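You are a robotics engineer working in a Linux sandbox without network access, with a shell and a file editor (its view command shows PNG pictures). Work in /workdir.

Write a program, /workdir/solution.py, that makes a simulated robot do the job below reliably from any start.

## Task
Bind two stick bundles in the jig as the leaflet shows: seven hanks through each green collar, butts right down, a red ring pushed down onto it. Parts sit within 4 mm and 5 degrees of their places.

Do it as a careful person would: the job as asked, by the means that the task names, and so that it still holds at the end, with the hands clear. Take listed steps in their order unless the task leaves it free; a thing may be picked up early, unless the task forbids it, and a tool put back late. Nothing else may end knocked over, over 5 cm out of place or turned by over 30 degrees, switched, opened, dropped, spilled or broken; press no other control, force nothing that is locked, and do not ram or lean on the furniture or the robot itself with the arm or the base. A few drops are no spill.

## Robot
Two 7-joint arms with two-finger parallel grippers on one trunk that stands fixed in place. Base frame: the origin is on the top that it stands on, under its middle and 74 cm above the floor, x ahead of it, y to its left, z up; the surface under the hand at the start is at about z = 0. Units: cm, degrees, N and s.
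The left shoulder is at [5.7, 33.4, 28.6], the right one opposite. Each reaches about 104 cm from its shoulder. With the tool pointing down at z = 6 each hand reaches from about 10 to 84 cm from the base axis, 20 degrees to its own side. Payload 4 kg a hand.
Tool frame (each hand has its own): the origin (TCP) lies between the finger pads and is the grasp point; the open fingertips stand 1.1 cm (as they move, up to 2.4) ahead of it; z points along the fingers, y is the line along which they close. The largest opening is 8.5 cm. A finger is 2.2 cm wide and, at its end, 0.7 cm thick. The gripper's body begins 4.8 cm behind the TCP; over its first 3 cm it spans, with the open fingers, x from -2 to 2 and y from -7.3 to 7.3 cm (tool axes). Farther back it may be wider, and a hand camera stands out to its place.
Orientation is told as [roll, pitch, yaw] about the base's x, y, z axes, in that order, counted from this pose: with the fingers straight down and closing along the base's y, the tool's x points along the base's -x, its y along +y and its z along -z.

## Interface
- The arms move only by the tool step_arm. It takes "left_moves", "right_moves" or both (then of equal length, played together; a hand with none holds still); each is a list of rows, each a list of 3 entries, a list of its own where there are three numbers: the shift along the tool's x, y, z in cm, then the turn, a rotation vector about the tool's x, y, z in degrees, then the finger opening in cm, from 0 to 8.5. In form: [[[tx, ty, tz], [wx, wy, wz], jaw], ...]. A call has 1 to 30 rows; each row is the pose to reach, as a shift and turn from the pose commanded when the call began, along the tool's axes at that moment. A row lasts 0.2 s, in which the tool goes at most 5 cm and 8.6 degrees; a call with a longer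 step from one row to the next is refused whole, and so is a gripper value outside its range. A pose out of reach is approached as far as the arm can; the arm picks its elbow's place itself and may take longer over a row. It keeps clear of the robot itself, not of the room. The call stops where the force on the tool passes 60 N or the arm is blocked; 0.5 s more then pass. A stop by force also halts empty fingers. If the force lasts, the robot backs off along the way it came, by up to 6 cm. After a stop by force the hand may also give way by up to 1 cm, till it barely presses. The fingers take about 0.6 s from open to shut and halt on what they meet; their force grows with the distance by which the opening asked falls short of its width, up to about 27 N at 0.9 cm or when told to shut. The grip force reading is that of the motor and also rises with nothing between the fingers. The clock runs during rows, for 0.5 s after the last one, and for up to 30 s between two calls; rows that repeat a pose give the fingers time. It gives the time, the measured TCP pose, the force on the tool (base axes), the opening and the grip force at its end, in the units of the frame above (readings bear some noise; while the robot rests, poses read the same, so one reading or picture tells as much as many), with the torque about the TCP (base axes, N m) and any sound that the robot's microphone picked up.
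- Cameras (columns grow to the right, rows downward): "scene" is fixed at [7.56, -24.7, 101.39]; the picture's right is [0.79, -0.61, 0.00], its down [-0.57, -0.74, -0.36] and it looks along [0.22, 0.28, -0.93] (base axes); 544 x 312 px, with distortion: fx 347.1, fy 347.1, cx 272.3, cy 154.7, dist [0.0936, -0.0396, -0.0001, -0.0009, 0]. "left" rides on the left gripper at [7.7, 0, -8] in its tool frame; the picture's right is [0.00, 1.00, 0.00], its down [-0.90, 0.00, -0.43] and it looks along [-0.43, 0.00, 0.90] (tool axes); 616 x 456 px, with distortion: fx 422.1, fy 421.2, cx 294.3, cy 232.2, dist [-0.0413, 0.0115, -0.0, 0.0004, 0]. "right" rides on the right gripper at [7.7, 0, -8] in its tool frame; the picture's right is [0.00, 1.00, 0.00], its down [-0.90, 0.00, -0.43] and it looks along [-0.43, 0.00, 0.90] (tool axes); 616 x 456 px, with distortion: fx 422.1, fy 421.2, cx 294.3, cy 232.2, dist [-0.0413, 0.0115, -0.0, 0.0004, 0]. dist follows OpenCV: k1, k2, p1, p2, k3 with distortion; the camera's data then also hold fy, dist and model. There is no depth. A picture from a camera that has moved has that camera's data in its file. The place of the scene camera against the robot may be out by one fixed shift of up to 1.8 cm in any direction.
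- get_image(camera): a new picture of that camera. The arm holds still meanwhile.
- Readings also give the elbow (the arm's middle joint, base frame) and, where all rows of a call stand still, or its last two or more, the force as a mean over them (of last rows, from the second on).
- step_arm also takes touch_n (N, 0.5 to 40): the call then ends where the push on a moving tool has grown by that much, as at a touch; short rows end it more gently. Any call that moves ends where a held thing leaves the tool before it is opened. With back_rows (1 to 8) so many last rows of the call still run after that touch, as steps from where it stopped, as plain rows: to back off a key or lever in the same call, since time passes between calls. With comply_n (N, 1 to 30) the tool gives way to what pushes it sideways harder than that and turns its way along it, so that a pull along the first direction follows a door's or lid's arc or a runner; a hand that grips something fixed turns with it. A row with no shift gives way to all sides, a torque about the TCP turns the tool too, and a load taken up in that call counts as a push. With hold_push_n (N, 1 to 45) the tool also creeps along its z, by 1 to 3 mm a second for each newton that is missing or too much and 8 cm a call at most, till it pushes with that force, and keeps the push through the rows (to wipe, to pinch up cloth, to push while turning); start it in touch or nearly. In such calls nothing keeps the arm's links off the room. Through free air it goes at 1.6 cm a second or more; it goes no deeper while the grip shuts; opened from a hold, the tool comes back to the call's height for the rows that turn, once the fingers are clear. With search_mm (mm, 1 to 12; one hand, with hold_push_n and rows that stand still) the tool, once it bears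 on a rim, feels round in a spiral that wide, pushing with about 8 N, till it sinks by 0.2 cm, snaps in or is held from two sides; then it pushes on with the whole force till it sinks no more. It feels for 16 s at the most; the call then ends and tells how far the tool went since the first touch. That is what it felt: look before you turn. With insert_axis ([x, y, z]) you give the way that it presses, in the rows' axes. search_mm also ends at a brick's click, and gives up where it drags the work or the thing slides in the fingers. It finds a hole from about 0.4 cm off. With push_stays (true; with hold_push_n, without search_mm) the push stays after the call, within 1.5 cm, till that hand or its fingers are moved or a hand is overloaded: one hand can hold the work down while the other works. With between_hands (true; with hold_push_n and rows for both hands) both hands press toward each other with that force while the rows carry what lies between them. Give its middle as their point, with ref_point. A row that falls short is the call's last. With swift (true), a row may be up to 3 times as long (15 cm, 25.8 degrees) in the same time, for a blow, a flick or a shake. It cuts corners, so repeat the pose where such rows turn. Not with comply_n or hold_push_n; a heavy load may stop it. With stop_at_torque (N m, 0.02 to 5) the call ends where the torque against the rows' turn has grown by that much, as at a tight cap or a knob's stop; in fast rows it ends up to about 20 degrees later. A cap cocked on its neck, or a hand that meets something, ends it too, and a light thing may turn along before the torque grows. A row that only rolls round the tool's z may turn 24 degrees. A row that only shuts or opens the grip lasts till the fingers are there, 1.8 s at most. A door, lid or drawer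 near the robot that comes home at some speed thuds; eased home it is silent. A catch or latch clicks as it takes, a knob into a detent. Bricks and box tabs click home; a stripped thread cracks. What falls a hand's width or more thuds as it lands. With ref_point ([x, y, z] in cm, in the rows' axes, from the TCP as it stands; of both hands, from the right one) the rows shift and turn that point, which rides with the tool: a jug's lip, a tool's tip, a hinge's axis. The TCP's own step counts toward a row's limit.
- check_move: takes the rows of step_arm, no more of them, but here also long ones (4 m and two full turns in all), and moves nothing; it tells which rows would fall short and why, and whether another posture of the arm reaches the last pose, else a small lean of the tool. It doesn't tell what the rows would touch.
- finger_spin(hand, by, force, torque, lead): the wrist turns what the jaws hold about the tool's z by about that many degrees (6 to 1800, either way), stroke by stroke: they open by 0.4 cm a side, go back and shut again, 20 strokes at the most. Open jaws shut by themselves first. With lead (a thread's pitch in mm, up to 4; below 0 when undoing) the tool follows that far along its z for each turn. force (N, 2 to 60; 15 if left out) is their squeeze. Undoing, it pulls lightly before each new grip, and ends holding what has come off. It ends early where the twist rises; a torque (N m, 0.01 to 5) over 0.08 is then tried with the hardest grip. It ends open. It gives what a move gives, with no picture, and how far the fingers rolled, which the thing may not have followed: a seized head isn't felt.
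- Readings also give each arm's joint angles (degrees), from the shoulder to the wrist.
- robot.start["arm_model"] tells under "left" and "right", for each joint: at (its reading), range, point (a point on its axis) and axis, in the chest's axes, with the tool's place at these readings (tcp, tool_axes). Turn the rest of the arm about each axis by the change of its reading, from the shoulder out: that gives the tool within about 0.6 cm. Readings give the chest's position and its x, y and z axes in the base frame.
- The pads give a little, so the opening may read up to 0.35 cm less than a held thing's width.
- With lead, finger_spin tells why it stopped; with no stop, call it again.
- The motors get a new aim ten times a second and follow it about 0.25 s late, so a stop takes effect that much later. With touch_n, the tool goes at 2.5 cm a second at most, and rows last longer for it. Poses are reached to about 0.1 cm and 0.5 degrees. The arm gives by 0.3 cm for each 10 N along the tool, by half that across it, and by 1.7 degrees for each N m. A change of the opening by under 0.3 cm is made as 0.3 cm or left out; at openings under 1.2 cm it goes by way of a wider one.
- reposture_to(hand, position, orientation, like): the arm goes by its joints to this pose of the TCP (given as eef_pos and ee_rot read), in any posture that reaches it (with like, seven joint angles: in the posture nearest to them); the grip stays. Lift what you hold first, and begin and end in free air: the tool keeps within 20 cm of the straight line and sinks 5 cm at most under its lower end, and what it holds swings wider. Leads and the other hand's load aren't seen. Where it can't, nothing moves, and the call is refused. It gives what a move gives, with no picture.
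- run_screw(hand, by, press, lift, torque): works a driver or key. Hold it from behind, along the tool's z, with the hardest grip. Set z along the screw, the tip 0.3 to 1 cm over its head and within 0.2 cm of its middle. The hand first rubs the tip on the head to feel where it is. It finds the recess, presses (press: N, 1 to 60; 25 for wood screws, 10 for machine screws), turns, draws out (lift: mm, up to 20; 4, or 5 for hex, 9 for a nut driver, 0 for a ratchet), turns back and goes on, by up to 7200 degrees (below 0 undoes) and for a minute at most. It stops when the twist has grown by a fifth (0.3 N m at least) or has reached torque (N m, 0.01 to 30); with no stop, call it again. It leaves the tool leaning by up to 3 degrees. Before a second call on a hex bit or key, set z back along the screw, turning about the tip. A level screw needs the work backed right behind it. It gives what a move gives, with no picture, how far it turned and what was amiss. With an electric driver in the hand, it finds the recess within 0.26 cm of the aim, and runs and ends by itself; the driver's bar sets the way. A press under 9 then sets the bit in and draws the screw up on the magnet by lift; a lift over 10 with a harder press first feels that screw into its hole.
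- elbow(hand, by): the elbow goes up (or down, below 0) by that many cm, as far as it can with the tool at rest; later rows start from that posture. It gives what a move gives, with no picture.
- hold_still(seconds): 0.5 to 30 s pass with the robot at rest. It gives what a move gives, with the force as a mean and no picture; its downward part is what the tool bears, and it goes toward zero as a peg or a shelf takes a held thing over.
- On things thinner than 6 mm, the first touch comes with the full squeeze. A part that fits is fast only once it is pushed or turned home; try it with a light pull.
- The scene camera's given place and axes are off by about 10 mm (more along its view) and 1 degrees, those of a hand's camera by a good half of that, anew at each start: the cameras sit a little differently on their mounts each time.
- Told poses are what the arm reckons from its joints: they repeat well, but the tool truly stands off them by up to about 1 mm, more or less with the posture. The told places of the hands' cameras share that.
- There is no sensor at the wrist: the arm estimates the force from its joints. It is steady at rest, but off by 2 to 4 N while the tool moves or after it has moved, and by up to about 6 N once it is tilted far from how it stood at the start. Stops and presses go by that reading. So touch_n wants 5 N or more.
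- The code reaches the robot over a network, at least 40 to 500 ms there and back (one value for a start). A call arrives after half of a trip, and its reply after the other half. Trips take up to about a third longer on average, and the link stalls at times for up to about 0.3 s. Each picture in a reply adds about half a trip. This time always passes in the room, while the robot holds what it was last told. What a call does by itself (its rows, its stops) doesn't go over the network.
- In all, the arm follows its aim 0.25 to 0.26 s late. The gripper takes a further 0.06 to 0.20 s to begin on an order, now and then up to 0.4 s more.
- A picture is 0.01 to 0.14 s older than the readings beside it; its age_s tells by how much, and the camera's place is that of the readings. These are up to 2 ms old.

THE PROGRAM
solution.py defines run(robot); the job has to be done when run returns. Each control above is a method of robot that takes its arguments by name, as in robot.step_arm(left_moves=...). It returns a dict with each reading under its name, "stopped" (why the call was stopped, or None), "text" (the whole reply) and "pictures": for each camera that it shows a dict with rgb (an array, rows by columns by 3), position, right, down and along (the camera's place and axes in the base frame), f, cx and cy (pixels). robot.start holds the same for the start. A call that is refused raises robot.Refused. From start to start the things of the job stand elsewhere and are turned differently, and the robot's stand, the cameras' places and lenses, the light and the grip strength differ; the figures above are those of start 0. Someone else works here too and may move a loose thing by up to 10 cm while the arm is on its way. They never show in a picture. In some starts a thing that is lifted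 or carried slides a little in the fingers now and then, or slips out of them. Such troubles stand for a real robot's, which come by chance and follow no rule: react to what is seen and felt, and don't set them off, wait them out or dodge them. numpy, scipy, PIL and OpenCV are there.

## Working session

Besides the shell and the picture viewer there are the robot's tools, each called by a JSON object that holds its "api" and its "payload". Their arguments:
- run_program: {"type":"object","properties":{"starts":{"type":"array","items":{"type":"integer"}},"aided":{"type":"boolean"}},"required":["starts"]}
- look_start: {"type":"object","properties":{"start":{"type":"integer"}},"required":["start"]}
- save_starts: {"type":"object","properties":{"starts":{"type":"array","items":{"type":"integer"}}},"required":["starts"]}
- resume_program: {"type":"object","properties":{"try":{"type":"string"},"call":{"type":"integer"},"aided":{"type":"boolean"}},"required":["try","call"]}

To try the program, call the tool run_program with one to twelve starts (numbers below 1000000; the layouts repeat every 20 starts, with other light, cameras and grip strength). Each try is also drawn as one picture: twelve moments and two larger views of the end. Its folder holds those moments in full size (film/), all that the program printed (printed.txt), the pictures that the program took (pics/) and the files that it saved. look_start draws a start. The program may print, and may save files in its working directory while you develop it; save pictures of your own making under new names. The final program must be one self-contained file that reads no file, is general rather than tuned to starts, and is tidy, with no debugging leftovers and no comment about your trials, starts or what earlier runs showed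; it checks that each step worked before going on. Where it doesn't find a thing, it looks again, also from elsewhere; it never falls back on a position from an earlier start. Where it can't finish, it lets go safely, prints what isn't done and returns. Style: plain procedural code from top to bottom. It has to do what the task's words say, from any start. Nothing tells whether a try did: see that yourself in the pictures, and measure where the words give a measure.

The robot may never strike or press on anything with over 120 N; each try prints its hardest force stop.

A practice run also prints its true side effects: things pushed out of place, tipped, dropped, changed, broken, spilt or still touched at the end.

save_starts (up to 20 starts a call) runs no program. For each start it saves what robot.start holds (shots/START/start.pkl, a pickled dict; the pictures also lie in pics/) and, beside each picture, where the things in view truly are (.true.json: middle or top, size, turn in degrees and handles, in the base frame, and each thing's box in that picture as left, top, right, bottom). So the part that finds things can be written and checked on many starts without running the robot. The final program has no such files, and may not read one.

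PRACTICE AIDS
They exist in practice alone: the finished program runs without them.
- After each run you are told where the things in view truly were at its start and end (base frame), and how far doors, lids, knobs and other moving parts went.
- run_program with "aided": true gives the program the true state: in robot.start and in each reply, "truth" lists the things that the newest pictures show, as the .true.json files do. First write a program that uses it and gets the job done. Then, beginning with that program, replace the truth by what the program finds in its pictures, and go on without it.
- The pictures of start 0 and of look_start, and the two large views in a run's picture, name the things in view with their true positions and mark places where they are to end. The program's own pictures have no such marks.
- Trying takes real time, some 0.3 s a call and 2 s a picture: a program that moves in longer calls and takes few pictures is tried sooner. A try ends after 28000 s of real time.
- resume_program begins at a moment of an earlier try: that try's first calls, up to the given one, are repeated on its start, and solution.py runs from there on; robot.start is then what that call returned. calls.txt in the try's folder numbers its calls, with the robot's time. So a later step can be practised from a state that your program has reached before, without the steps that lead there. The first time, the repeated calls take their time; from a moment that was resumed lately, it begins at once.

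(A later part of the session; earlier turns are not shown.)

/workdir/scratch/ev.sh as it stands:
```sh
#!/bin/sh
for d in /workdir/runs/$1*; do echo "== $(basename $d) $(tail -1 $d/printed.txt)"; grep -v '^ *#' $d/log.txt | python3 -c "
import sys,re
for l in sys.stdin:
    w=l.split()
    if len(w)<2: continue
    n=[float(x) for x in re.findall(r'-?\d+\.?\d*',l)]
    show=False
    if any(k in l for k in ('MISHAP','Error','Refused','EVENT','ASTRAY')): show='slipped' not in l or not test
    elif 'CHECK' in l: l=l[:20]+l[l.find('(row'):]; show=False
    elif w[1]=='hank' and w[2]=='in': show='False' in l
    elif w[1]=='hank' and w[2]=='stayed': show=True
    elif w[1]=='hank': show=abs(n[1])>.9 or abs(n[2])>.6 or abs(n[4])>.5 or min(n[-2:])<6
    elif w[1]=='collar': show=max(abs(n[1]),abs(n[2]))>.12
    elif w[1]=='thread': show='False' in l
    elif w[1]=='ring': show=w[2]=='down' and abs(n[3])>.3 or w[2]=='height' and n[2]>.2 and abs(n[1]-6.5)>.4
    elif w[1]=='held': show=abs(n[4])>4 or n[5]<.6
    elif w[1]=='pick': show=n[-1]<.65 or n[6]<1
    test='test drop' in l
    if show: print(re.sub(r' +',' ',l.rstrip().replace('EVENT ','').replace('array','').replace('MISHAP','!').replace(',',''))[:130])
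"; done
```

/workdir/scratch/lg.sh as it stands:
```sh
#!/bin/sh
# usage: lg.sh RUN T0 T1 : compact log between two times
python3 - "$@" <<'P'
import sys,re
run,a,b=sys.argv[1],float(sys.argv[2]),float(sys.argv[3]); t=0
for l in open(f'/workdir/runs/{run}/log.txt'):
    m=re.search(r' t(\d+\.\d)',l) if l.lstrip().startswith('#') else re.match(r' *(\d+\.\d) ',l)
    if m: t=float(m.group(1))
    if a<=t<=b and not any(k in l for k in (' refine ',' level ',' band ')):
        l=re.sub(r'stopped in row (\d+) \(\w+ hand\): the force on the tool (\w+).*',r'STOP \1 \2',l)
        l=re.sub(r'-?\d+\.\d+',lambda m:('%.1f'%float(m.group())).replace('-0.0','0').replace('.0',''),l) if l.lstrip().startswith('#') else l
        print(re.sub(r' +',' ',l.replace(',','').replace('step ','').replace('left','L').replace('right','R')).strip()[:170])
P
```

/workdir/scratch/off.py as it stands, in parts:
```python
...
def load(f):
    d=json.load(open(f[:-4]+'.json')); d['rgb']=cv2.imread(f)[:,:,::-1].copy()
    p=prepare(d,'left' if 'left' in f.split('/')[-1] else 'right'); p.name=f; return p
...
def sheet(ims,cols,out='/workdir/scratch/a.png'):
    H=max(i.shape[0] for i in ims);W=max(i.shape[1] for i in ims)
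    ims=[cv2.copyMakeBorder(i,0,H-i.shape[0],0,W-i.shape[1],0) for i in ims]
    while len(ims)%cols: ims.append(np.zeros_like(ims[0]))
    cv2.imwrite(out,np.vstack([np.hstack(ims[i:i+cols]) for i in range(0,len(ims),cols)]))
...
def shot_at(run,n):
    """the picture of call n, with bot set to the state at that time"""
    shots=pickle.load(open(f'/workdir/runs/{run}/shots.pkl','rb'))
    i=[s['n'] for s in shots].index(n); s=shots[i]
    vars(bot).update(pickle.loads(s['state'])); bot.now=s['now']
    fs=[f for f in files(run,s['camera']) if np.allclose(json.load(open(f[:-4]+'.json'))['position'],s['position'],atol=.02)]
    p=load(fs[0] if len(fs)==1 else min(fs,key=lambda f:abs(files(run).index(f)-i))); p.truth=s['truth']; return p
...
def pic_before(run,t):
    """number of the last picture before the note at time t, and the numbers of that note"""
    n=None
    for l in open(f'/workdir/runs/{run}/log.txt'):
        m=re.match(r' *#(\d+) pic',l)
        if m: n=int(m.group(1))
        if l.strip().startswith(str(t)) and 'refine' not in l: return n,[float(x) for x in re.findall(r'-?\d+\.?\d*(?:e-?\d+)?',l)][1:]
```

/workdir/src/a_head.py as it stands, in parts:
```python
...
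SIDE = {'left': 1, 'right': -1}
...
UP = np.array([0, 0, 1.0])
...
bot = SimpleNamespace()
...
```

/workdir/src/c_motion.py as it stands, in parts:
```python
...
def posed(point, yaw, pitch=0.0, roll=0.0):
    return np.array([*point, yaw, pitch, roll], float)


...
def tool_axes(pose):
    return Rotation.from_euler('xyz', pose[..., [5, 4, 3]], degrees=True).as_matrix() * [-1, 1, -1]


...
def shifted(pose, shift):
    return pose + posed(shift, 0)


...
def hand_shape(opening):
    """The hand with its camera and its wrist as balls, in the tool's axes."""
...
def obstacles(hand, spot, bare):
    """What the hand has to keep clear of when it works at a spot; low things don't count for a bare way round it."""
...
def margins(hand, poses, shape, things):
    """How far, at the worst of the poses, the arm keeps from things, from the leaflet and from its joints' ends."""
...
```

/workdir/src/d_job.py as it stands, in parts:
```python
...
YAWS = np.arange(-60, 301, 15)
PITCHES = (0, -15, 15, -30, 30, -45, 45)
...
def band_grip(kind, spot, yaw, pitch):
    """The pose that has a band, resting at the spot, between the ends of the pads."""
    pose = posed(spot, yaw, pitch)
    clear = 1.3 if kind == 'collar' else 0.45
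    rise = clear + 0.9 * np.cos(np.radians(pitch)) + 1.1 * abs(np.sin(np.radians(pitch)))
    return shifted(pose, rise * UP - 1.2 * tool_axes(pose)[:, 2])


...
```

{"api": "run_program", "payload": {"starts": [123,124,125,126,127,128], "aided": true}}

```text
start 123: the program ran to its end; ended at 1796 s after 810 calls; force stops 0; side effects: none; picture: runs/023_start123/film.png
truly, at the start (base frame, cm): palm stick hank middle [42.6, 34.5, 13.3], turned -90.0 degrees; palm stick hank middle [42.6, 29.5, 13.3], turned -90.0 degrees; palm stick hank middle [42.6, 24.5, 13.3], turned -90.0 degrees; palm stick hank middle [42.6, 19.5, 13.3], turned -90.0 degrees; palm stick hank middle [37.6, 32.0, 13.3], turned -90.0 degrees; palm stick hank middle [37.6, 27.0, 13.3], turned -90.0 degrees; palm stick hank middle [37.6, 22.0, 13.3], turned -90.0 degrees; green raffia collar middle [21.2, -0.3, 1.4], turned -89.0 degrees; red raffia ring middle [12.2, 15.9, 0.8], turned 55.0 degrees; palm stick hank middle [42.6, -17.5, 13.3], turned -90.0 degrees; palm stick hank middle [42.6, -22.5, 13.3], turned -90.0 degrees; palm stick hank middle [42.6, -27.5, 13.3], turned -90.0 degrees; palm stick hank middle [42.6, -32.5, 13.3], turned -90.0 degrees; palm stick hank middle [37.6, -20.0, 13.3], turned -90.0 degrees; palm stick hank middle [37.6, -25.0, 13.3], turned -90.0 degrees; palm stick hank middle [37.6, -30.0, 13.3], turned -90.0 degrees
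truly, at the end (base frame, cm): palm stick hank middle [33.4, 8.6, 13.7], turned 60.0 degrees; palm stick hank middle [34.6, 9.3, 13.7], turned -90.0 degrees; palm stick hank middle [35.8, 8.7, 13.7], turned 0.0 degrees; palm stick hank middle [34.6, 8.1, 13.7], turned 90.0 degrees; palm stick hank middle [33.5, 7.4, 13.7], turned -90.0 degrees; palm stick hank middle [34.5, 6.6, 13.7], turned -90.0 degrees; palm stick hank middle [35.7, 7.3, 13.7], turned -90.0 degrees; green raffia collar middle [34.5, 8.0, 4.8], turned -90.0 degrees; red raffia ring middle [34.6, 8.0, 7.0], turned 180.0 degrees; palm stick hank middle [34.5, -6.0, 13.7], turned -90.0 degrees; palm stick hank middle [35.7, -6.7, 13.7], turned -91.0 degrees; palm stick hank middle [34.5, -7.4, 13.7], turned -91.0 degrees; palm stick hank middle [33.3, -6.7, 13.7], turned -90.0 degrees; palm stick hank middle [35.7, -5.3, 13.7], turned 119.0 degrees; palm stick hank middle [34.5, -4.6, 13.7], turned -90.0 degrees; palm stick hank middle [33.3, -5.3, 13.7], turned 58.0 degrees
done

start 124: the program ran to its end; ended at 1179 s after 620 calls; force stops 0; side effects: none; picture: runs/023_start124/film.png
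truly, at the start (base frame, cm): palm stick hank middle [42.6, 29.5, 13.3], turned -90.0 degrees; palm stick hank middle [42.6, 24.5, 13.3], turned -90.0 degrees; palm stick hank middle [42.6, 19.5, 13.3], turned -90.0 degrees; palm stick hank middle [42.6, 14.5, 13.3], turned -90.0 degrees; palm stick hank middle [37.6, 27.0, 13.3], turned -90.0 degrees; palm stick hank middle [37.6, 22.0, 13.3], turned -90.0 degrees; palm stick hank middle [37.6, 17.0, 13.3], turned -90.0 degrees; green raffia collar middle [11.6, 4.2, 1.4], turned 63.0 degrees; red raffia ring middle [29.2, 21.1, 0.8], turned -65.0 degrees; palm stick hank middle [42.6, -22.5, 13.3], turned -90.0 degrees; palm stick hank middle [42.6, -27.5, 13.3], turned -90.0 degrees; palm stick hank middle [42.6, -32.5, 13.3], turned -90.0 degrees; palm stick hank middle [42.6, -37.5, 13.3], turned -90.0 degrees; palm stick hank middle [37.6, -25.0, 13.3], turned -90.0 degrees; palm stick hank middle [37.6, -30.0, 13.3], turned -90.0 degrees; palm stick hank middle [37.6, -35.0, 13.3], turned -90.0 degrees
truly, at the end (base frame, cm): palm stick hank middle [33.3, 3.7, 13.7], turned -90.0 degrees; palm stick hank middle [34.4, 4.3, 13.7], turned -90.0 degrees; palm stick hank middle [35.7, 3.7, 13.7], turned 0.0 degrees; palm stick hank middle [34.5, 3.0, 13.7], turned -90.0 degrees; palm stick hank middle [33.3, 2.3, 13.7], turned -90.0 degrees; palm stick hank middle [34.5, 1.8, 13.7], turned -55.0 degrees; palm stick hank middle [35.7, 2.4, 13.7], turned -90.0 degrees; green raffia collar middle [34.5, -11.1, 4.8], turned 113.0 degrees; red raffia ring middle [34.5, 3.1, 7.0], turned -143.0 degrees; palm stick hank middle [34.5, -11.0, 13.7], turned -90.0 degrees; palm stick hank middle [35.7, -11.7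, 13.7], turned -91.0 degrees; palm stick hank middle [34.6, -12.3, 13.7], turned -89.0 degrees; palm stick hank middle [33.3, -11.6, 13.7], turned -90.0 degrees; palm stick hank middle [35.7, -10.2, 13.7], turned -89.0 degrees; palm stick hank middle [34.5, -9.6, 13.7], turned -90.0 degrees; palm stick hank middle [33.3, -10.3, 13.7], turned -90.0 degrees
done

start 125: the program ran to its end; ended at 1140 s after 592 calls; force stops 0; side effects: none; picture: runs/023_start125/film.png
truly, at the start (base frame, cm): palm stick hank middle [37.6, 34.5, 13.3], turned -90.0 degrees; palm stick hank middle [37.6, 29.5, 13.3], turned -90.0 degrees; palm stick hank middle [37.6, 24.5, 13.3], turned -90.0 degrees; palm stick hank middle [37.6, 19.5, 13.3], turned -90.0 degrees; palm stick hank middle [32.6, 32.0, 13.3], turned -90.0 degrees; palm stick hank middle [32.6, 27.0, 13.3], turned -90.0 degrees; palm stick hank middle [32.6, 22.0, 13.3], turned -90.0 degrees; green raffia collar middle [17.8, 16.8, 1.4], turned -32.0 degrees; red raffia ring middle [18.1, 27.1, 0.8], turned -165.0 degrees; palm stick hank middle [37.6, -17.5, 13.3], turned -90.0 degrees; palm stick hank middle [37.6, -22.5, 13.3], turned -90.0 degrees; palm stick hank middle [37.6, -27.5, 13.3], turned -90.0 degrees; palm stick hank middle [37.6, -32.5, 13.3], turned -90.0 degrees; palm stick hank middle [32.6, -20.0, 13.3], turned -90.0 degrees; palm stick hank middle [32.6, -25.0, 13.3], turned -90.0 degrees; palm stick hank middle [32.6, -30.0, 13.3], turned -90.0 degrees
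truly, at the end (base frame, cm): palm stick hank middle [28.3, 8.7, 13.7], turned -90.0 degrees; palm stick hank middle [29.5, 9.3, 13.7], turned -120.0 degrees; palm stick hank middle [30.7, 8.7, 13.7], turned -90.0 degrees; palm stick hank middle [29.5, 8.1, 13.7], turned -90.0 degrees; palm stick hank middle [28.3, 7.3, 13.7], turned -90.0 degrees; palm stick hank middle [30.7, 7.3, 13.7], turned -170.0 degrees; green raffia collar middle [29.5, 8.0, 4.8], turned -31.0 degrees; red raffia ring middle [29.5, 8.1, 7.0], turned -150.0 degrees; palm stick hank middle [29.5, -6.1, 13.7], turned -90.0 degrees; palm stick hank middle [30.7, -6.6, 13.7], turned -90.0 degrees; palm stick hank middle [28.3, -6.7, 13.7], turned -90.0 degrees; palm stick hank middle [30.6, -5.3, 13.7], turned -90.0 degrees; palm stick hank middle [29.5, -4.9, 13.7], turned -90.0 degrees; palm stick hank middle [28.5, -5.4, 13.7], turned -90.0 degrees; green raffia collar middle [29.5, -6.0, 4.8], turned 138.0 degrees; red raffia ring middle [29.5, -6.0, 7.0], turned -60.0 degrees
done

start 126: the program ran to its end; ended at 1711 s after 790 calls; force stops 0; side effects: none; picture: runs/023_start126/film.png
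truly, at the start (base frame, cm): palm stick hank middle [32.6, 34.5, 13.3], turned -90.0 degrees; palm stick hank middle [32.6, 29.5, 13.3], turned -90.0 degrees; palm stick hank middle [32.6, 24.5, 13.3], turned -90.0 degrees; palm stick hank middle [32.6, 19.5, 13.3], turned -90.0 degrees; palm stick hank middle [27.6, 32.0, 13.3], turned -90.0 degrees; palm stick hank middle [27.6, 27.0, 13.3], turned -90.0 degrees; palm stick hank middle [27.6, 22.0, 13.3], turned -90.0 degrees; green raffia collar middle [17.4, 18.7, 1.4], turned 165.0 degrees; red raffia ring middle [6.2, 17.5, 0.8], turned -172.0 degrees; palm stick hank middle [32.6, -17.5, 13.3], turned -90.0 degrees; palm stick hank middle [32.6, -22.5, 13.3], turned -90.0 degrees; palm stick hank middle [32.6, -27.5, 13.3], turned -90.0 degrees; palm stick hank middle [32.6, -32.5, 13.3], turned -90.0 degrees; palm stick hank middle [27.6, -20.0, 13.3], turned -90.0 degrees; palm stick hank middle [27.6, -25.0, 13.3], turned -90.0 degrees; palm stick hank middle [27.6, -30.0, 13.3], turned -90.0 degrees
truly, at the end (base frame, cm): palm stick hank middle [23.4, 8.7, 13.7], turned -90.0 degrees; palm stick hank middle [24.5, 9.4, 13.7], turned 129.0 degrees; palm stick hank middle [25.7, 8.6, 13.7], turned -90.0 degrees; palm stick hank middle [24.6, 8.1, 13.7], turned -120.0 degrees; palm stick hank middle [23.5, 7.5, 13.7], turned -150.0 degrees; palm stick hank middle [24.6, 6.7, 13.7], turned -90.0 degrees; palm stick hank middle [25.7, 7.3, 13.7], turned -90.0 degrees; green raffia collar middle [24.4, 8.0, 4.8], turned 164.0 degrees; red raffia ring middle [24.5, 8.0, 7.0], turned -84.0 degrees; palm stick hank middle [24.5, -6.0, 13.7], turned -90.0 degrees; palm stick hank middle [25.7, -6.7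, 13.7], turned -180.0 degrees; palm stick hank middle [23.4, -6.7, 13.7], turned -90.0 degrees; palm stick hank middle [25.7, -5.3, 13.7], turned -90.0 degrees; palm stick hank middle [24.5, -4.6, 13.7], turned -90.0 degrees; palm stick hank middle [23.4, -5.3, 13.7], turned -90.0 degrees; green raffia collar middle [24.5, -6.0, 4.8], turned -170.0 degrees
Not done: there is no clear way to the part

start 127: the program ran to its end; ended at 749 s after 394 calls; force stops 0; side effects: bind collar1 on the floor; picture: runs/023_start127/film.png
truly, at the start (base frame, cm): palm stick hank middle [42.6, 24.5, 13.3], turned -90.0 degrees; palm stick hank middle [42.6, 19.5, 13.3], turned -90.0 degrees; palm stick hank middle [42.6, 14.5, 13.3], turned -90.0 degrees; palm stick hank middle [42.6, 9.5, 13.3], turned -90.0 degrees; palm stick hank middle [37.6, 22.0, 13.3], turned -90.0 degrees; palm stick hank middle [37.6, 17.0, 13.3], turned -90.0 degrees; palm stick hank middle [37.6, 12.0, 13.3], turned -90.0 degrees; green raffia collar middle [20.5, -1.5, 1.4], turned -37.0 degrees; red raffia ring middle [21.9, 22.2, 0.8], turned 3.0 degrees; palm stick hank middle [42.6, -27.5, 13.3], turned -90.0 degrees; palm stick hank middle [42.6, -32.5, 13.3], turned -90.0 degrees; palm stick hank middle [42.6, -37.5, 13.3], turned -90.0 degrees; palm stick hank middle [42.6, -42.5, 13.3], turned -90.0 degrees; palm stick hank middle [37.6, -30.0, 13.3], turned -90.0 degrees; palm stick hank middle [37.6, -35.0, 13.3], turned -90.0 degrees; palm stick hank middle [37.6, -40.0, 13.3], turned -90.0 degrees
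truly, at the end (base frame, cm): palm stick hank middle [42.6, 24.5, 13.3], turned -90.0 degrees; palm stick hank middle [42.6, 19.5, 13.3], turned -90.0 degrees; palm stick hank middle [42.6, 14.5, 13.3], turned -90.0 degrees; palm stick hank middle [42.6, 9.5, 13.3], turned -90.0 degrees; palm stick hank middle [37.6, 22.0, 13.3], turned -90.0 degrees; palm stick hank middle [37.6, 17.0, 13.3], turned -90.0 degrees; palm stick hank middle [37.6, 12.0, 13.3], turned -90.0 degrees; red raffia ring middle [21.9, 22.2, 0.8], turned 3.0 degrees; palm stick hank middle [42.6, -27.5, 13.3], turned -90.0 degrees; palm stick hank middle [42.6, -32.5, 13.3], turned -90.0 degrees; palm stick hank middle [42.6, -37.5, 13.3], turned -90.0 degrees; palm stick hank middle [42.6, -42.5, 13.3], turned -90.0 degrees; palm stick hank middle [37.6, -30.0, 13.3], turned -90.0 degrees; palm stick hank middle [37.6, -35.0, 13.3], turned -90.0 degrees; palm stick hank middle [37.6, -40.0, 13.3], turned -90.0 degrees; green raffia collar middle [34.5, -15.9, 4.8], turned 30.0 degrees
Not done: the collar is no longer where it was

start 128: the program ran to its end; ended at 1737 s after 809 calls; force stops 0; side effects: none; picture: runs/023_start128/film.png
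truly, at the start (base frame, cm): palm stick hank middle [42.6, 24.5, 13.3], turned -90.0 degrees; palm stick hank middle [42.6, 19.5, 13.3], turned -90.0 degrees; palm stick hank middle [42.6, 14.5, 13.3], turned -90.0 degrees; palm stick hank middle [42.6, 9.5, 13.3], turned -90.0 degrees; palm stick hank middle [37.6, 22.0, 13.3], turned -90.0 degrees; palm stick hank middle [37.6, 17.0, 13.3], turned -90.0 degrees; palm stick hank middle [37.6, 12.0, 13.3], turned -90.0 degrees; green raffia collar middle [18.3, -5.9, 1.4], turned -144.0 degrees; red raffia ring middle [28.1, 18.2, 0.8], turned -38.0 degrees; palm stick hank middle [42.6, -27.5, 13.3], turned -90.0 degrees; palm stick hank middle [42.6, -32.5, 13.3], turned -90.0 degrees; palm stick hank middle [42.6, -37.5, 13.3], turned -90.0 degrees; palm stick hank middle [42.6, -42.5, 13.3], turned -90.0 degrees; palm stick hank middle [37.6, -30.0, 13.3], turned -90.0 degrees; palm stick hank middle [37.6, -35.0, 13.3], turned -90.0 degrees; palm stick hank middle [37.6, -40.0, 13.3], turned -90.0 degrees
truly, at the end (base frame, cm): palm stick hank middle [33.3, -1.3, 13.7], turned -90.0 degrees; palm stick hank middle [34.5, -0.6, 13.7], turned -89.0 degrees; palm stick hank middle [35.7, -2.7, 13.7], turned -89.0 degrees; palm stick hank middle [35.7, -1.3, 13.7], turned -90.0 degrees; palm stick hank middle [33.3, -2.7, 13.7], turned -90.0 degrees; palm stick hank middle [34.5, -2.0, 13.7], turned -90.0 degrees; green raffia collar middle [34.6, -2.0, 4.8], turned -144.0 degrees; red raffia ring middle [34.6, -2.0, 7.0], turned 88.0 degrees; palm stick hank middle [34.5, -16.0, 13.7], turned -89.0 degrees; palm stick hank middle [35.7, -16.6, 13.7], turned -90.0 degrees; palm stick hank middle [34.5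, -17.4, 13.7], turned -180.0 degrees; palm stick hank middle [33.4, -16.7, 13.7], turned -89.0 degrees; palm stick hank middle [35.6, -15.4, 13.7], turned -91.0 degrees; palm stick hank middle [34.6, -14.7, 13.7], turned -90.0 degrees; palm stick hank middle [33.3, -15.2, 13.7], turned -90.0 degrees; green raffia collar middle [34.4, -16.0, 4.8], turned 1.0 degrees
done
```

```bash
cd /workdir; sh scratch/ev.sh 023 | grep -v ' hank \[' | cut -c1-110 | awk '/^==/{c=0} {c++; if (c<26) print}'
```

```text
== 023_start123 done
 181.1 collar [-0. -0.14 0. ] 0.84
 205.8 test drop left [28.87 11.67 33.04]
 268.6 found (([ 4.76 -0.94 0.34]) ([0.7 0.71 0.04]))
 313.7 ! add_hank left the fingers met the hank as it was handed over
 323.9 ASTRAY right 1.76
 391.3 found (([ 4.78 -0.88 0.65]) ([0.7 0.71 0. ]))
 436.1 ! add_hank left the fingers met the hank as it was handed over
 499.2 found (([14.87 4.72 0.94]) ([ 0.62 -0.78 0. ]))
 616.7 ! add_hank right the part slipped out of the fingers
 668.3 found (([6.41 5.22 0.44]) ([ 0.81 -0.58 0.02]))
 727.8 ! add_hank right the part slipped out of the fingers
 782.1 found (([ 62.04 -13.39 0.79]) ([-0.91 0.42 0.01]))
 971.8 test drop right [33.16 -23.18 32.97]
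1021.0 found (([17.18 -4.01 0.37]) ([ 0.56 -0.83 0.01]))
1185.8 test drop left [26.94 7.98 33.01]
1245.7 found (([ 27.62 -16.36 0.77]) ([-0.03 1. -0. ]))
1441.6 test drop left [30.96 27.91 33.01]
1486.4 found (([ 9.2 13.41 0.76]) ([0.83 0.56 0.01]))
1700.0 ASTRAY right 1.08
1765.2 held ring [-0.67 0.05 1.55] 6.45 0.92
== 023_start124 done
 98.6 test drop right [34.49 -9.32 17.88]
 163.6 held collar [ 0.27 -0. 2.16] -7.81 0.92
 171.9 ! seat_collar right the collar would not go down to its place
 233.0 test drop right [34.42 -10.41 8.46]
 574.9 test drop left [27.12 3.1 33.05]
 637.5 found (([ 25.47 -24.15 0.26]) ([0.07 1. 0.02]))
 720.5 test drop left [37.08 22.16 32.98]
 788.6 found (([37.83 22.74 25.9 ]) ([-0.03 -0.03 -1. ]))
 967.3 test drop left [39.76 15.09 8.22]
1151.3 held ring [-0.54 0.11 1.37] 8.76 0.77
1172.1 ring down [-0.1 0.05 0.42] True
== 023_start125 done
 364.2 ASTRAY right 1.02
 393.1 test drop left [25.41 5.73 32.92]
 443.7 found (([-1.72 12.57 0.52]) ([ 1. -0.04 0.02]))
 555.0 test drop left [31.95 27.13 33.01]
 621.2 found (([32.21 27.39 25.87]) ([-0.01 -0.01 -1. ]))
 664.2 test drop left [36.99 29.63 33.04]
 727.8 found (([37.01 29.31 25.8 ]) ([ 0. 0.01 -1. ]))
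 871.9 test drop left [20.2 26.33 33.97]
1107.8 thread 0.4 0 False [ 0.12 -0.31 0.11] [1.2 0.5 1.2]
== 023_start126 Not done: there is no clear way to the part
 208.9 test drop left [32.05 19.66 33.05]
 265.4 found (([31.01 20.33 25.99]) ([ 0.04 -0.03 -1. ]))
 382.2 test drop right [16.96 -5.88 33.03]
 442.1 found (([16.86 22.17 0.78]) ([-0.01 -1. 0. ]))
 771.5 test drop left [23.03 24.37 32.97]
 816.8 found (([7.11 5.83 0.65]) ([0.64 0.77 0.01]))
 905.6 ! add_hank left the part slipped out of the fingers
 948.7 found (([-5.57 7.07 0.69]) ([ 0.85 0.52 -0. ]))
1183.9 ASTRAY right 1.01
1266.5 test drop right [27.21 -13.13 34.04]
1335.2 ! fit_ring right there is no clear way to the part
1397.6 ! fit_ring right there is no clear way to the part
1460.1 ! fit_ring right there is no clear way to the part
1522.5 ! fit_ring right there is no clear way to the part
1582.5 ! fit_ring right there is no clear way to the part
1644.8 ! fit_ring right there is no clear way to the part
1707.2 ! fit_ring right there is no clear way to the part
== 023_start127 Not done: the collar is no longer where it was
 159.8 test drop left [33.87 -1.83 9.71]
 224.1 pick collar [39.59 56.93 0.49] [-0.02 0.88 0.47] [-0.46 -0.47 0. ] 0.23
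 224.1 ! seat_collar left the collar is no longer where it was
 306.3 ! seat_collar left there is no clear way to the part
 367.4 ! seat_collar left there is no clear way to the part
 491.6 ! seat_collar left no loose collar was found
 594.0 ! seat_collar left there is no clear way to the part
 668.3 ! seat_collar left there is no clear way to the part
 740.4 pick collar [38.55 56.25 1.78] [0.03 0.88 0.46] [0.48 0.04 0. ] 0.23
 740.4 ! seat_collar left the collar is no longer where it was
== 023_start128 done
 179.7 test drop left [27.8 -3.56 15.85]
 244.4 held collar [0.44 0.3 1.31] -6.27 0.96
 253.1 held collar [0.28 0.25 1.56] -8.63 0.95
 262.8 held collar [0.32 0.24 1.52] -9.64 0.94
 273.3 ! seat_collar left the collar would not go down to its place
 339.9 ! seat_collar left the fingers did not close on the part
 398.9 held collar [0.31 0.31 1.33] -4.98 0.95
 407.6 held collar [0.33 0.28 1.48] -9.2 0.92
 417.0 held collar [0.2 0.3 1.7] -9.57 0.93
 441.0 test drop left [41.98 9.52 33.0]
 490.4 found (([62.81 20.36 0.42]) ([-0.86 -0.46 0.21]))
 704.3 test drop right [26.93 -18.59 32.94]
 760.7 found (([28.15 5.33 0.78]) ([-0.05 -1. 0.01]))
 959.3 found (([62.85 20.37 0.33]) ([-0.86 -0.46 0.21]))
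1036.9 found (([62.86 20.38 0.44]) ([-0.86 -0.46 0.21]))
1122.4 test drop left [26.82 -2.11 32.98]
1209.0 found (([ 20.65 -27.95 0.86]) ([-0.09 1. 0. ]))
1448.7 test drop left [29.42 16.7 34.03]
1683.9 held ring [-0.86 -0.06 1.56] 5.56 1.0
1683.9 test drop right [35.06 -16.94 30.22]
1715.3 pick ring [ 34.48 -16.07 7.2 ] [0. 0. 1.] [-0.01 -0.02 0. ] 0.57
```

```bash
cd /workdir; grep ' band ring' runs/023_start126/log.txt | tail -3 | cut -c1-120; scratch/lg.sh 023_start123 268 325 | cut -c1-120 | grep -v repo; cat > scratch/t2.py <<'E'
exec(open('/workdir/scratch/off.py').read())
run='023_start126'
ns=[s for s in pickle.load(open(f'/workdir/runs/{run}/shots.pkl','rb'))]
for s in ns[-8:]:
    print(s['n'],s['camera'],[(t['centre'],t['tilt']) for t in s['truth'] if 'ring' in t['name']])
run='023_start123'
n,_=pic_before(run,268.6)
for s in pickle.load(open(f'/workdir/runs/{run}/shots.pkl','rb')):
    if n-8<s['n']<=n: print(s['n'],[(t['centre'],t['tilt'],t['yaw']) for t in s['truth'] if 'hank' in t['name'] and t['tilt']>10])
E
python3 scratch/t2.py
```

```text
1670.7 band ring [24.4   8.84  2.  ] 4 [24.23  8.22  6.38] [0. 0. 1.] 0.53
1670.7 band ring [24.8  8.   2. ] 4 [24.5   8.1   7.14] [-0.22  0.03  0.98] 0.52
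1670.7 band ring [45.53  8.03 11.5 ] 3 [45.72  7.36 11.  ] [0.92 0.02 0.39] 0.44
268.6 EVENT found (array([ 4.76 -0.94 0.34]) array([0.7 0.71 0.04]))
268.6 way R 120 4 7.64 [ 13.52 7.88 2.64 -134.82 2.45 0. ] 2.09
#161 L t270.4 [38 42 44] [0.1 -0.1 90.2] F[-1.6 0.6 -0.9] w8.5 q[-19 3 -4 79 0 98 105] e[ 8 34 71]
#163 R t272.7 [38 -42 44] [0.1 -0.1 -90] F[2 1.4 -2.1] w3 q[-25 3 -10 79 1 98 105] e[ 8 -34 71]
#164 R t277.8 [13.3 7.7 7.6] [0 2.3 -134.6] F[0.2 -0.4 -0.9] w3 q[ 61 36 -29 112 30 38 -63] e[ 18 -12 63]
#165 R t281.1 [13.5 7.8 2.6] [0 2.3 -134.7] F[3.7 0.3 -0.4] w3 q[ 64 41 -23 114 34 30 -67] e[18 -8 60]
#166 R t282.3 [13.6 7.9 2.6] [0 2.3 -134.5] F[3.8 0.4 -1] w1.2 q[ 64 41 -23 114 34 30 -67] e[18 -8 60]
#167 R t284.2 [13.5 7.9 8.7] [0 2.4 -134.5] F[2.9 1.1 -3.3] w1.2 q[ 59 35 -30 111 29 40 -62] e[ 19 -13 63]
#168 R t290.9 [28 -8 32.4] [0.1 -0.1 113.9] F[1 0.5 -3.5] w1.2 q[ 28 5 -22 99 2 77 -116] e[ 9 -32 71]
#169 R t293.6 [28.1 -10.1 39.4] [-0.1 -45.5 90.1] F[1.1 3.7 -3.6] w1.2 q[ 14 -12 10 118 -45 75 -82] e[ -2 -36 70]
#170 L t294.8 [38 42 44] [0.1 -0.1 90.2] F[-1.6 0.7 -0.9] w6.5 q[-19 3 -4 79 0 98 105] e[ 8 34 71]
#171 L t299.6 [28.1 3.3 50.5] [45.2 -0.1 -180] F[-0.6 2.3 -0.3] w6.5 q[ -7 -11 -19 96 -48 84 -12] e[-2 33 70]
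#172 L t302.6 [28 0.3 47.4] [44.8 0.1 -179.8] F[-1.1 1.5 0.1] w6.5 q[ -5 -10 -24 100 -47 76 -13] e[-2 33 70] STOP 11 cha
#173 L t305.1 [28.1 18 42.1] [0.1 -0.1 180] F[-0.9 -0.3 -0.9] w6.5 q[ -4 -7 -31 91 -4 95 -28] e[ 1 33 70]
#174 L t306.1 [28.1 18 42] [0.1 -0.1 180] F[-1 -0.5 -1] w6.5 q[ -4 -7 -31 91 -4 95 -28] e[ 1 33 70]
313.7 MISHAP add_hank L the fingers met the hank as it was handed over
#176 L t314.7 [38 42 44] [0.1 0.1 90.2] F[-1.5 0 -0.4] w6.5 q[-20 3 -4 79 0 98 106] e[ 8 34 71]
#178 R t321.6 [13.5 7.7 33.8] [0.2 2.1 -134.7] F[2 -0.7 -2.6] w1.2 q[ 59 15 -29 85 9 80 -43] e[ 12 -24 69]
#179 R t323.9 [13.4 7.4 7.4] [0.1 2.1 -134.8] F[-1 2.7 -0.2] w1.2 q[ 66 34 -20 113 22 35 -56] e[ 16 -12 63]
323.9 ASTRAY R 1.76
#180 R t324.8 [13.6 8 7.6] [0.2 2.6 -134.8] F[0.4 3.3 -0.8] w1.2 q[ 67 34 -20 112 22 36 -56] e[ 16 -12 63]
754 right [([24.5, 8.0, 7.0], 0)]
757 right [([24.5, 8.0, 7.0], 0)]
769 right [([24.5, 8.0, 7.0], 0)]
772 right [([24.5, 8.0, 7.0], 0)]
775 right [([24.5, 8.0, 7.0], 0)]
778 right [([24.5, 8.0, 7.0], 0)]
781 right [([24.5, 8.0, 7.0], 0)]
784 right [([24.5, 8.0, 7.0], 0)]
151 [([13.5, 7.8, 0.6], 90, -44.0)]
154 [([13.5, 7.8, 0.6], 90, -44.0)]
157 [([13.5, 7.8, 0.6], 90, -44.0)]
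```

```bash
cd /workdir; ls runs/023_start126/film | tail -4; python3 - <<'E'
import cv2,glob
fs=sorted(glob.glob('/workdir/runs/023_start126/film/*'))
im=cv2.imread('/workdir/runs/023_start126/film.png'); print(im.shape)
h=im.shape[0]
cv2.imwrite('/workdir/scratch/a.png',im[int(h*0.52):])
E
```

```text
08_1014s.png
09_1185s.png
10_1474s.png
11_1711s.png
(1000, 1280, 3)
```

View /workdir/scratch/a.png

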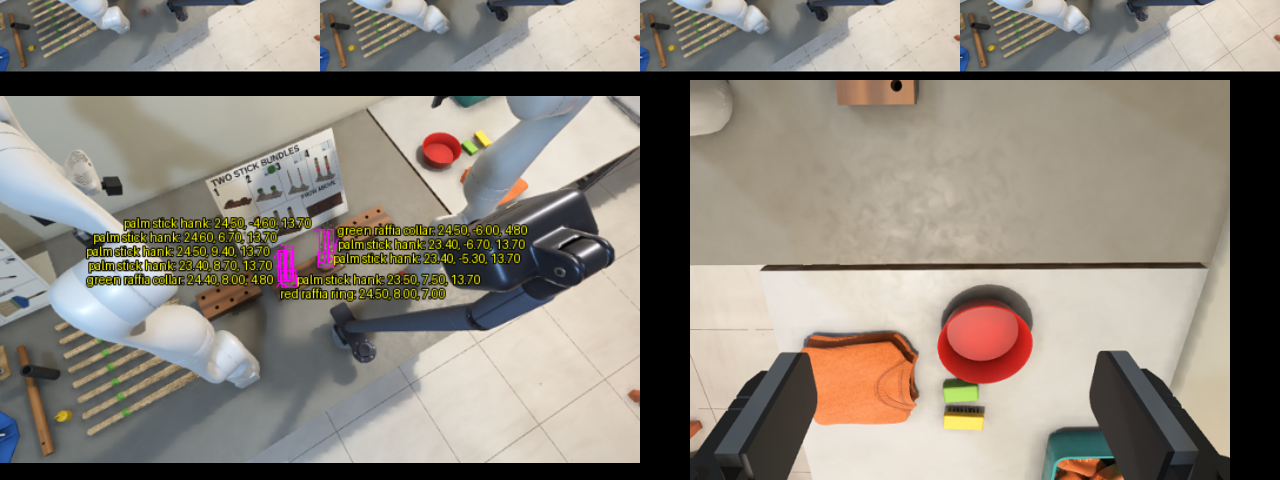

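```bash
cd /workdir; cat > scratch/t2.py <<'E'
exec(open('/workdir/scratch/off.py').read())
run='023_start126'
ss=pickle.load(open(f'/workdir/runs/{run}/shots.pkl','rb'))
t=[(s['n'],s['camera'],s['now']['clock'],[(t['centre'],t['tilt']) for t in s['truth'] if 'ring' in t['name'] and t['centre'][2]!=7.0]) for s in ss if s['now']['clock']>1240]
print([x for x in t if x[3]][:8])
fs=sorted(glob.glob(f'/workdir/runs/{run}/film/*'))
ims=[cv2.imread(f) for f in fs[-2:]]; print(ims[0].shape)
sheet(ims,2)
E
python3 scratch/t2.py;  grep -E ' band ring| way ' runs/023_start126/log.txt | awk '$1>1266 && $1<1340' | cut -c1-120
```

```text
[]
(400, 640, 3)
1298.7 band ring [24.15  8.7   1.  ] 4 [24.47  8.09  7.48] [0. 0. 1.] 0.6
1298.7 band ring [  6.99 -26.36   3.  ] 4 [  6.55 -26.93   1.75] [ 0.61 -0.64  0.47] 0.91
1298.7 band ring [24.44  8.83  2.  ] 4 [24.47  8.09  7.49] [0. 0. 1.] 0.6
1298.7 band ring [24.69  7.97  2.5 ] 4 [24.47  8.1   7.48] [0. 0. 1.] 0.6
1298.7 band ring [23.37  8.89  3.  ] 4 [24.23  8.26  6.36] [0. 0. 1.] 0.54
1335.2 MISHAP fit_ring right there is no clear way to the part
```

View /workdir/scratch/a.png

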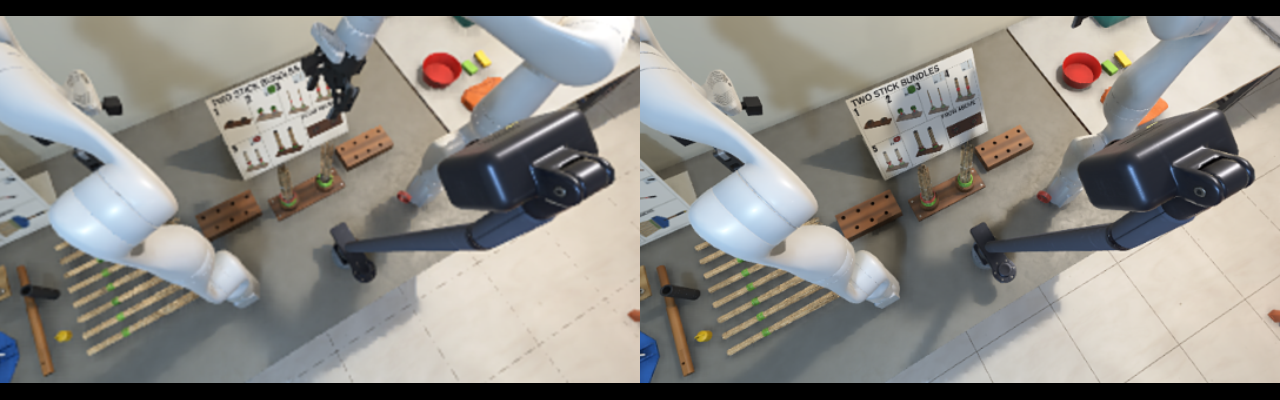

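```bash
cd /workdir; cat > scratch/map.py <<'E'
exec(open('/workdir/scratch/off.py').read())
from multiprocessing import Pool
p=shot_at('023_start126',784)
bot.bands={'collar':[],'ring':[]}; bot.failed=[]
for h in SIDE: bot.aim[h]=posed((38,42*SIDE[h],44),90*SIDE[h])
def f(xy):
    spot=np.array([*xy,0.]); out=0
    if np.hypot(*xy)<7.8 or np.hypot(xy[0]-6,xy[1]+33)<7: return ' '
    for k,h in enumerate(SIDE):
        things,shape=obstacles(h,spot,2.2),hand_shape(7)
        for a in product(SIDE[h]*YAWS,PITCHES):
            g=band_grip('ring',spot,*a)
            if margins(h,np.array([g,shifted(g,4*UP-5*tool_axes(g)[:,2])]),shape,things).min()>-.3: out+=1<<k; break
    return '.LR#'[out]
xs=np.arange(-8,56,3); ys=np.arange(3,-58,-3)
print(bot.jig)
with Pool(8) as P:
    for x in xs[::-1]: print('%3d'%x,' '.join(P.map(f,[(x,y) for y in ys])))
print('y from 3 to -57')
E
nproc; time python3 scratch/map.py
```

```text
2
{'left': array([24.57,  1.11,  0.06]), 'right': array([24.45,  1.12, -0.  ])}
 55 . . . . . . . . . . . . . . . . . . . . .
 52 . . . . . . . . . . . . . . . . . . . . .
 49 . . . . . . . . . . . . . . . . . . . . .
 46 . . . . . . . . . . . . . . . . . . . . .
 43 . . . . . . . . . . . . . . . . . . . . .
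 40 . . . . . . . . . . . . . . . . . . . . .
 37 . . . . . . . . . . . . . . . . . . . . .
 34 # # . . L L L . . . . . . . R R R R R R R
 31 # # # # # # # . . . . . . # # # # # # # #
 28 # # # . # # # . . . . . . # # # # # # # #
 25 . . . L # # # L . . . . # # # # # # # # #
 22 # L # L L # # # # # # # # # # # # # # # #
 19 # # # # # # # # # # # # # # # # # # # # #
 16 # # # # # # # # # # # # # # # # # # # # #
 13 # # # # # # # # # # # # # # R # # # # # #
 10 # # # # # # # # # # #       R R R # # # R
  7       # # # # # # #           R R # # # R
  4         # # # # # #           R R R # R R
  1         L # # # # # R       R R R R # # #
 -2         # # # # # # # # R R R R R # # R R
 -5       R # # # # # # # # # R R # # # # # #
 -8 # # # # # # # # # # # # # # # # R R # R R
y from 3 to -57
real	0m21.513s
user	0m41.846s
sys	0m0.137s
```

```bash
cd /workdir; ls; ls src; wc -l src/*; cat build.sh; cat src/a_head.py
```

```text
build.sh
pics
runs
scratch
shots
solution.py
src
start0
a_head.py
b_vision.py
ba_stray.py
c_motion.py
d_job.py
z_dev.py
zz_test.py
   49 src/a_head.py
  357 src/b_vision.py
  122 src/ba_stray.py
  264 src/c_motion.py
  664 src/d_job.py
   62 src/z_dev.py
    7 src/zz_test.py
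 1525 total
#!/bin/sh
cd /workdir; cat src/[a-z]*_*.py > solution.py; python3 -c "import solution"
"""Bind two stick bundles in the jig: collars, centre hanks, outer hanks, rings.

Lengths are in cm and angles in degrees. A hand's pose is (x, y, z, yaw, pitch), so its fingers
always close along a level line. A place on the table is (x, y, yaw). Collars and rings are "bands".
Each hand serves the socket and the rack on its own side.
"""
from contextlib import suppress
from itertools import combinations, product
from types import SimpleNamespace

import cv2
import numpy as np
from scipy.ndimage import gaussian_filter1d, map_coordinates, maximum_filter
from scipy.optimize import least_squares, minimize
from scipy.spatial import KDTree
from scipy.spatial.transform import Rotation

# The robot.
SIDE = {'left': 1, 'right': -1}
OTHER = {'left': 'right', 'right': 'left'}
CAMERA = np.array([7.7, 0, -8])
CAMERA_TILT = 25.7
UPPER_ARM, FOREARM, WRIST = 42.0, 31.4, 31.0
TRAVEL_Z, TABLE_EDGE_X = 34.0, -9.0
UP = np.array([0, 0, 1.0])

# The jig, the racks and the parts.
SOCKET_Y, RIM_Z, LEDGE_Z, FLOOR_Z, CELL_PITCH = 7.0, 4.15, 3.4, 1.2, 1.37
RACK_OFFSET, RACK_Z, HOLE_FLOOR_Z = (5.0, 26.0), 4.0, 0.8
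HOLES = [(2.5, -7.5), (-2.5, -5), (2.5, -2.5), (-2.5, 0), (2.5, 2.5), (-2.5, 5), (2.5, 7.5)]
BAND_R, BORE_R, BAND_BEVEL = 2.35, 2.07, 0.3
HEIGHT = {'collar': 2.8, 'ring': 1.6}
HANK_LENGTH, HANK_R, TIES = 25.0, 0.6, (7.8, 15.33)
COLLAR_TOP_Z = LEDGE_Z + HEIGHT['collar']
BUNDLE_TOP_Z = FLOOR_Z + HANK_LENGTH

bot = SimpleNamespace()


class Mishap(Exception):
    """A step went wrong and has to be begun again."""


class Slip(Mishap):
    """The part has left the fingers."""


class NoWay(Mishap):
    """A part can't be found or reached as things stand."""
```

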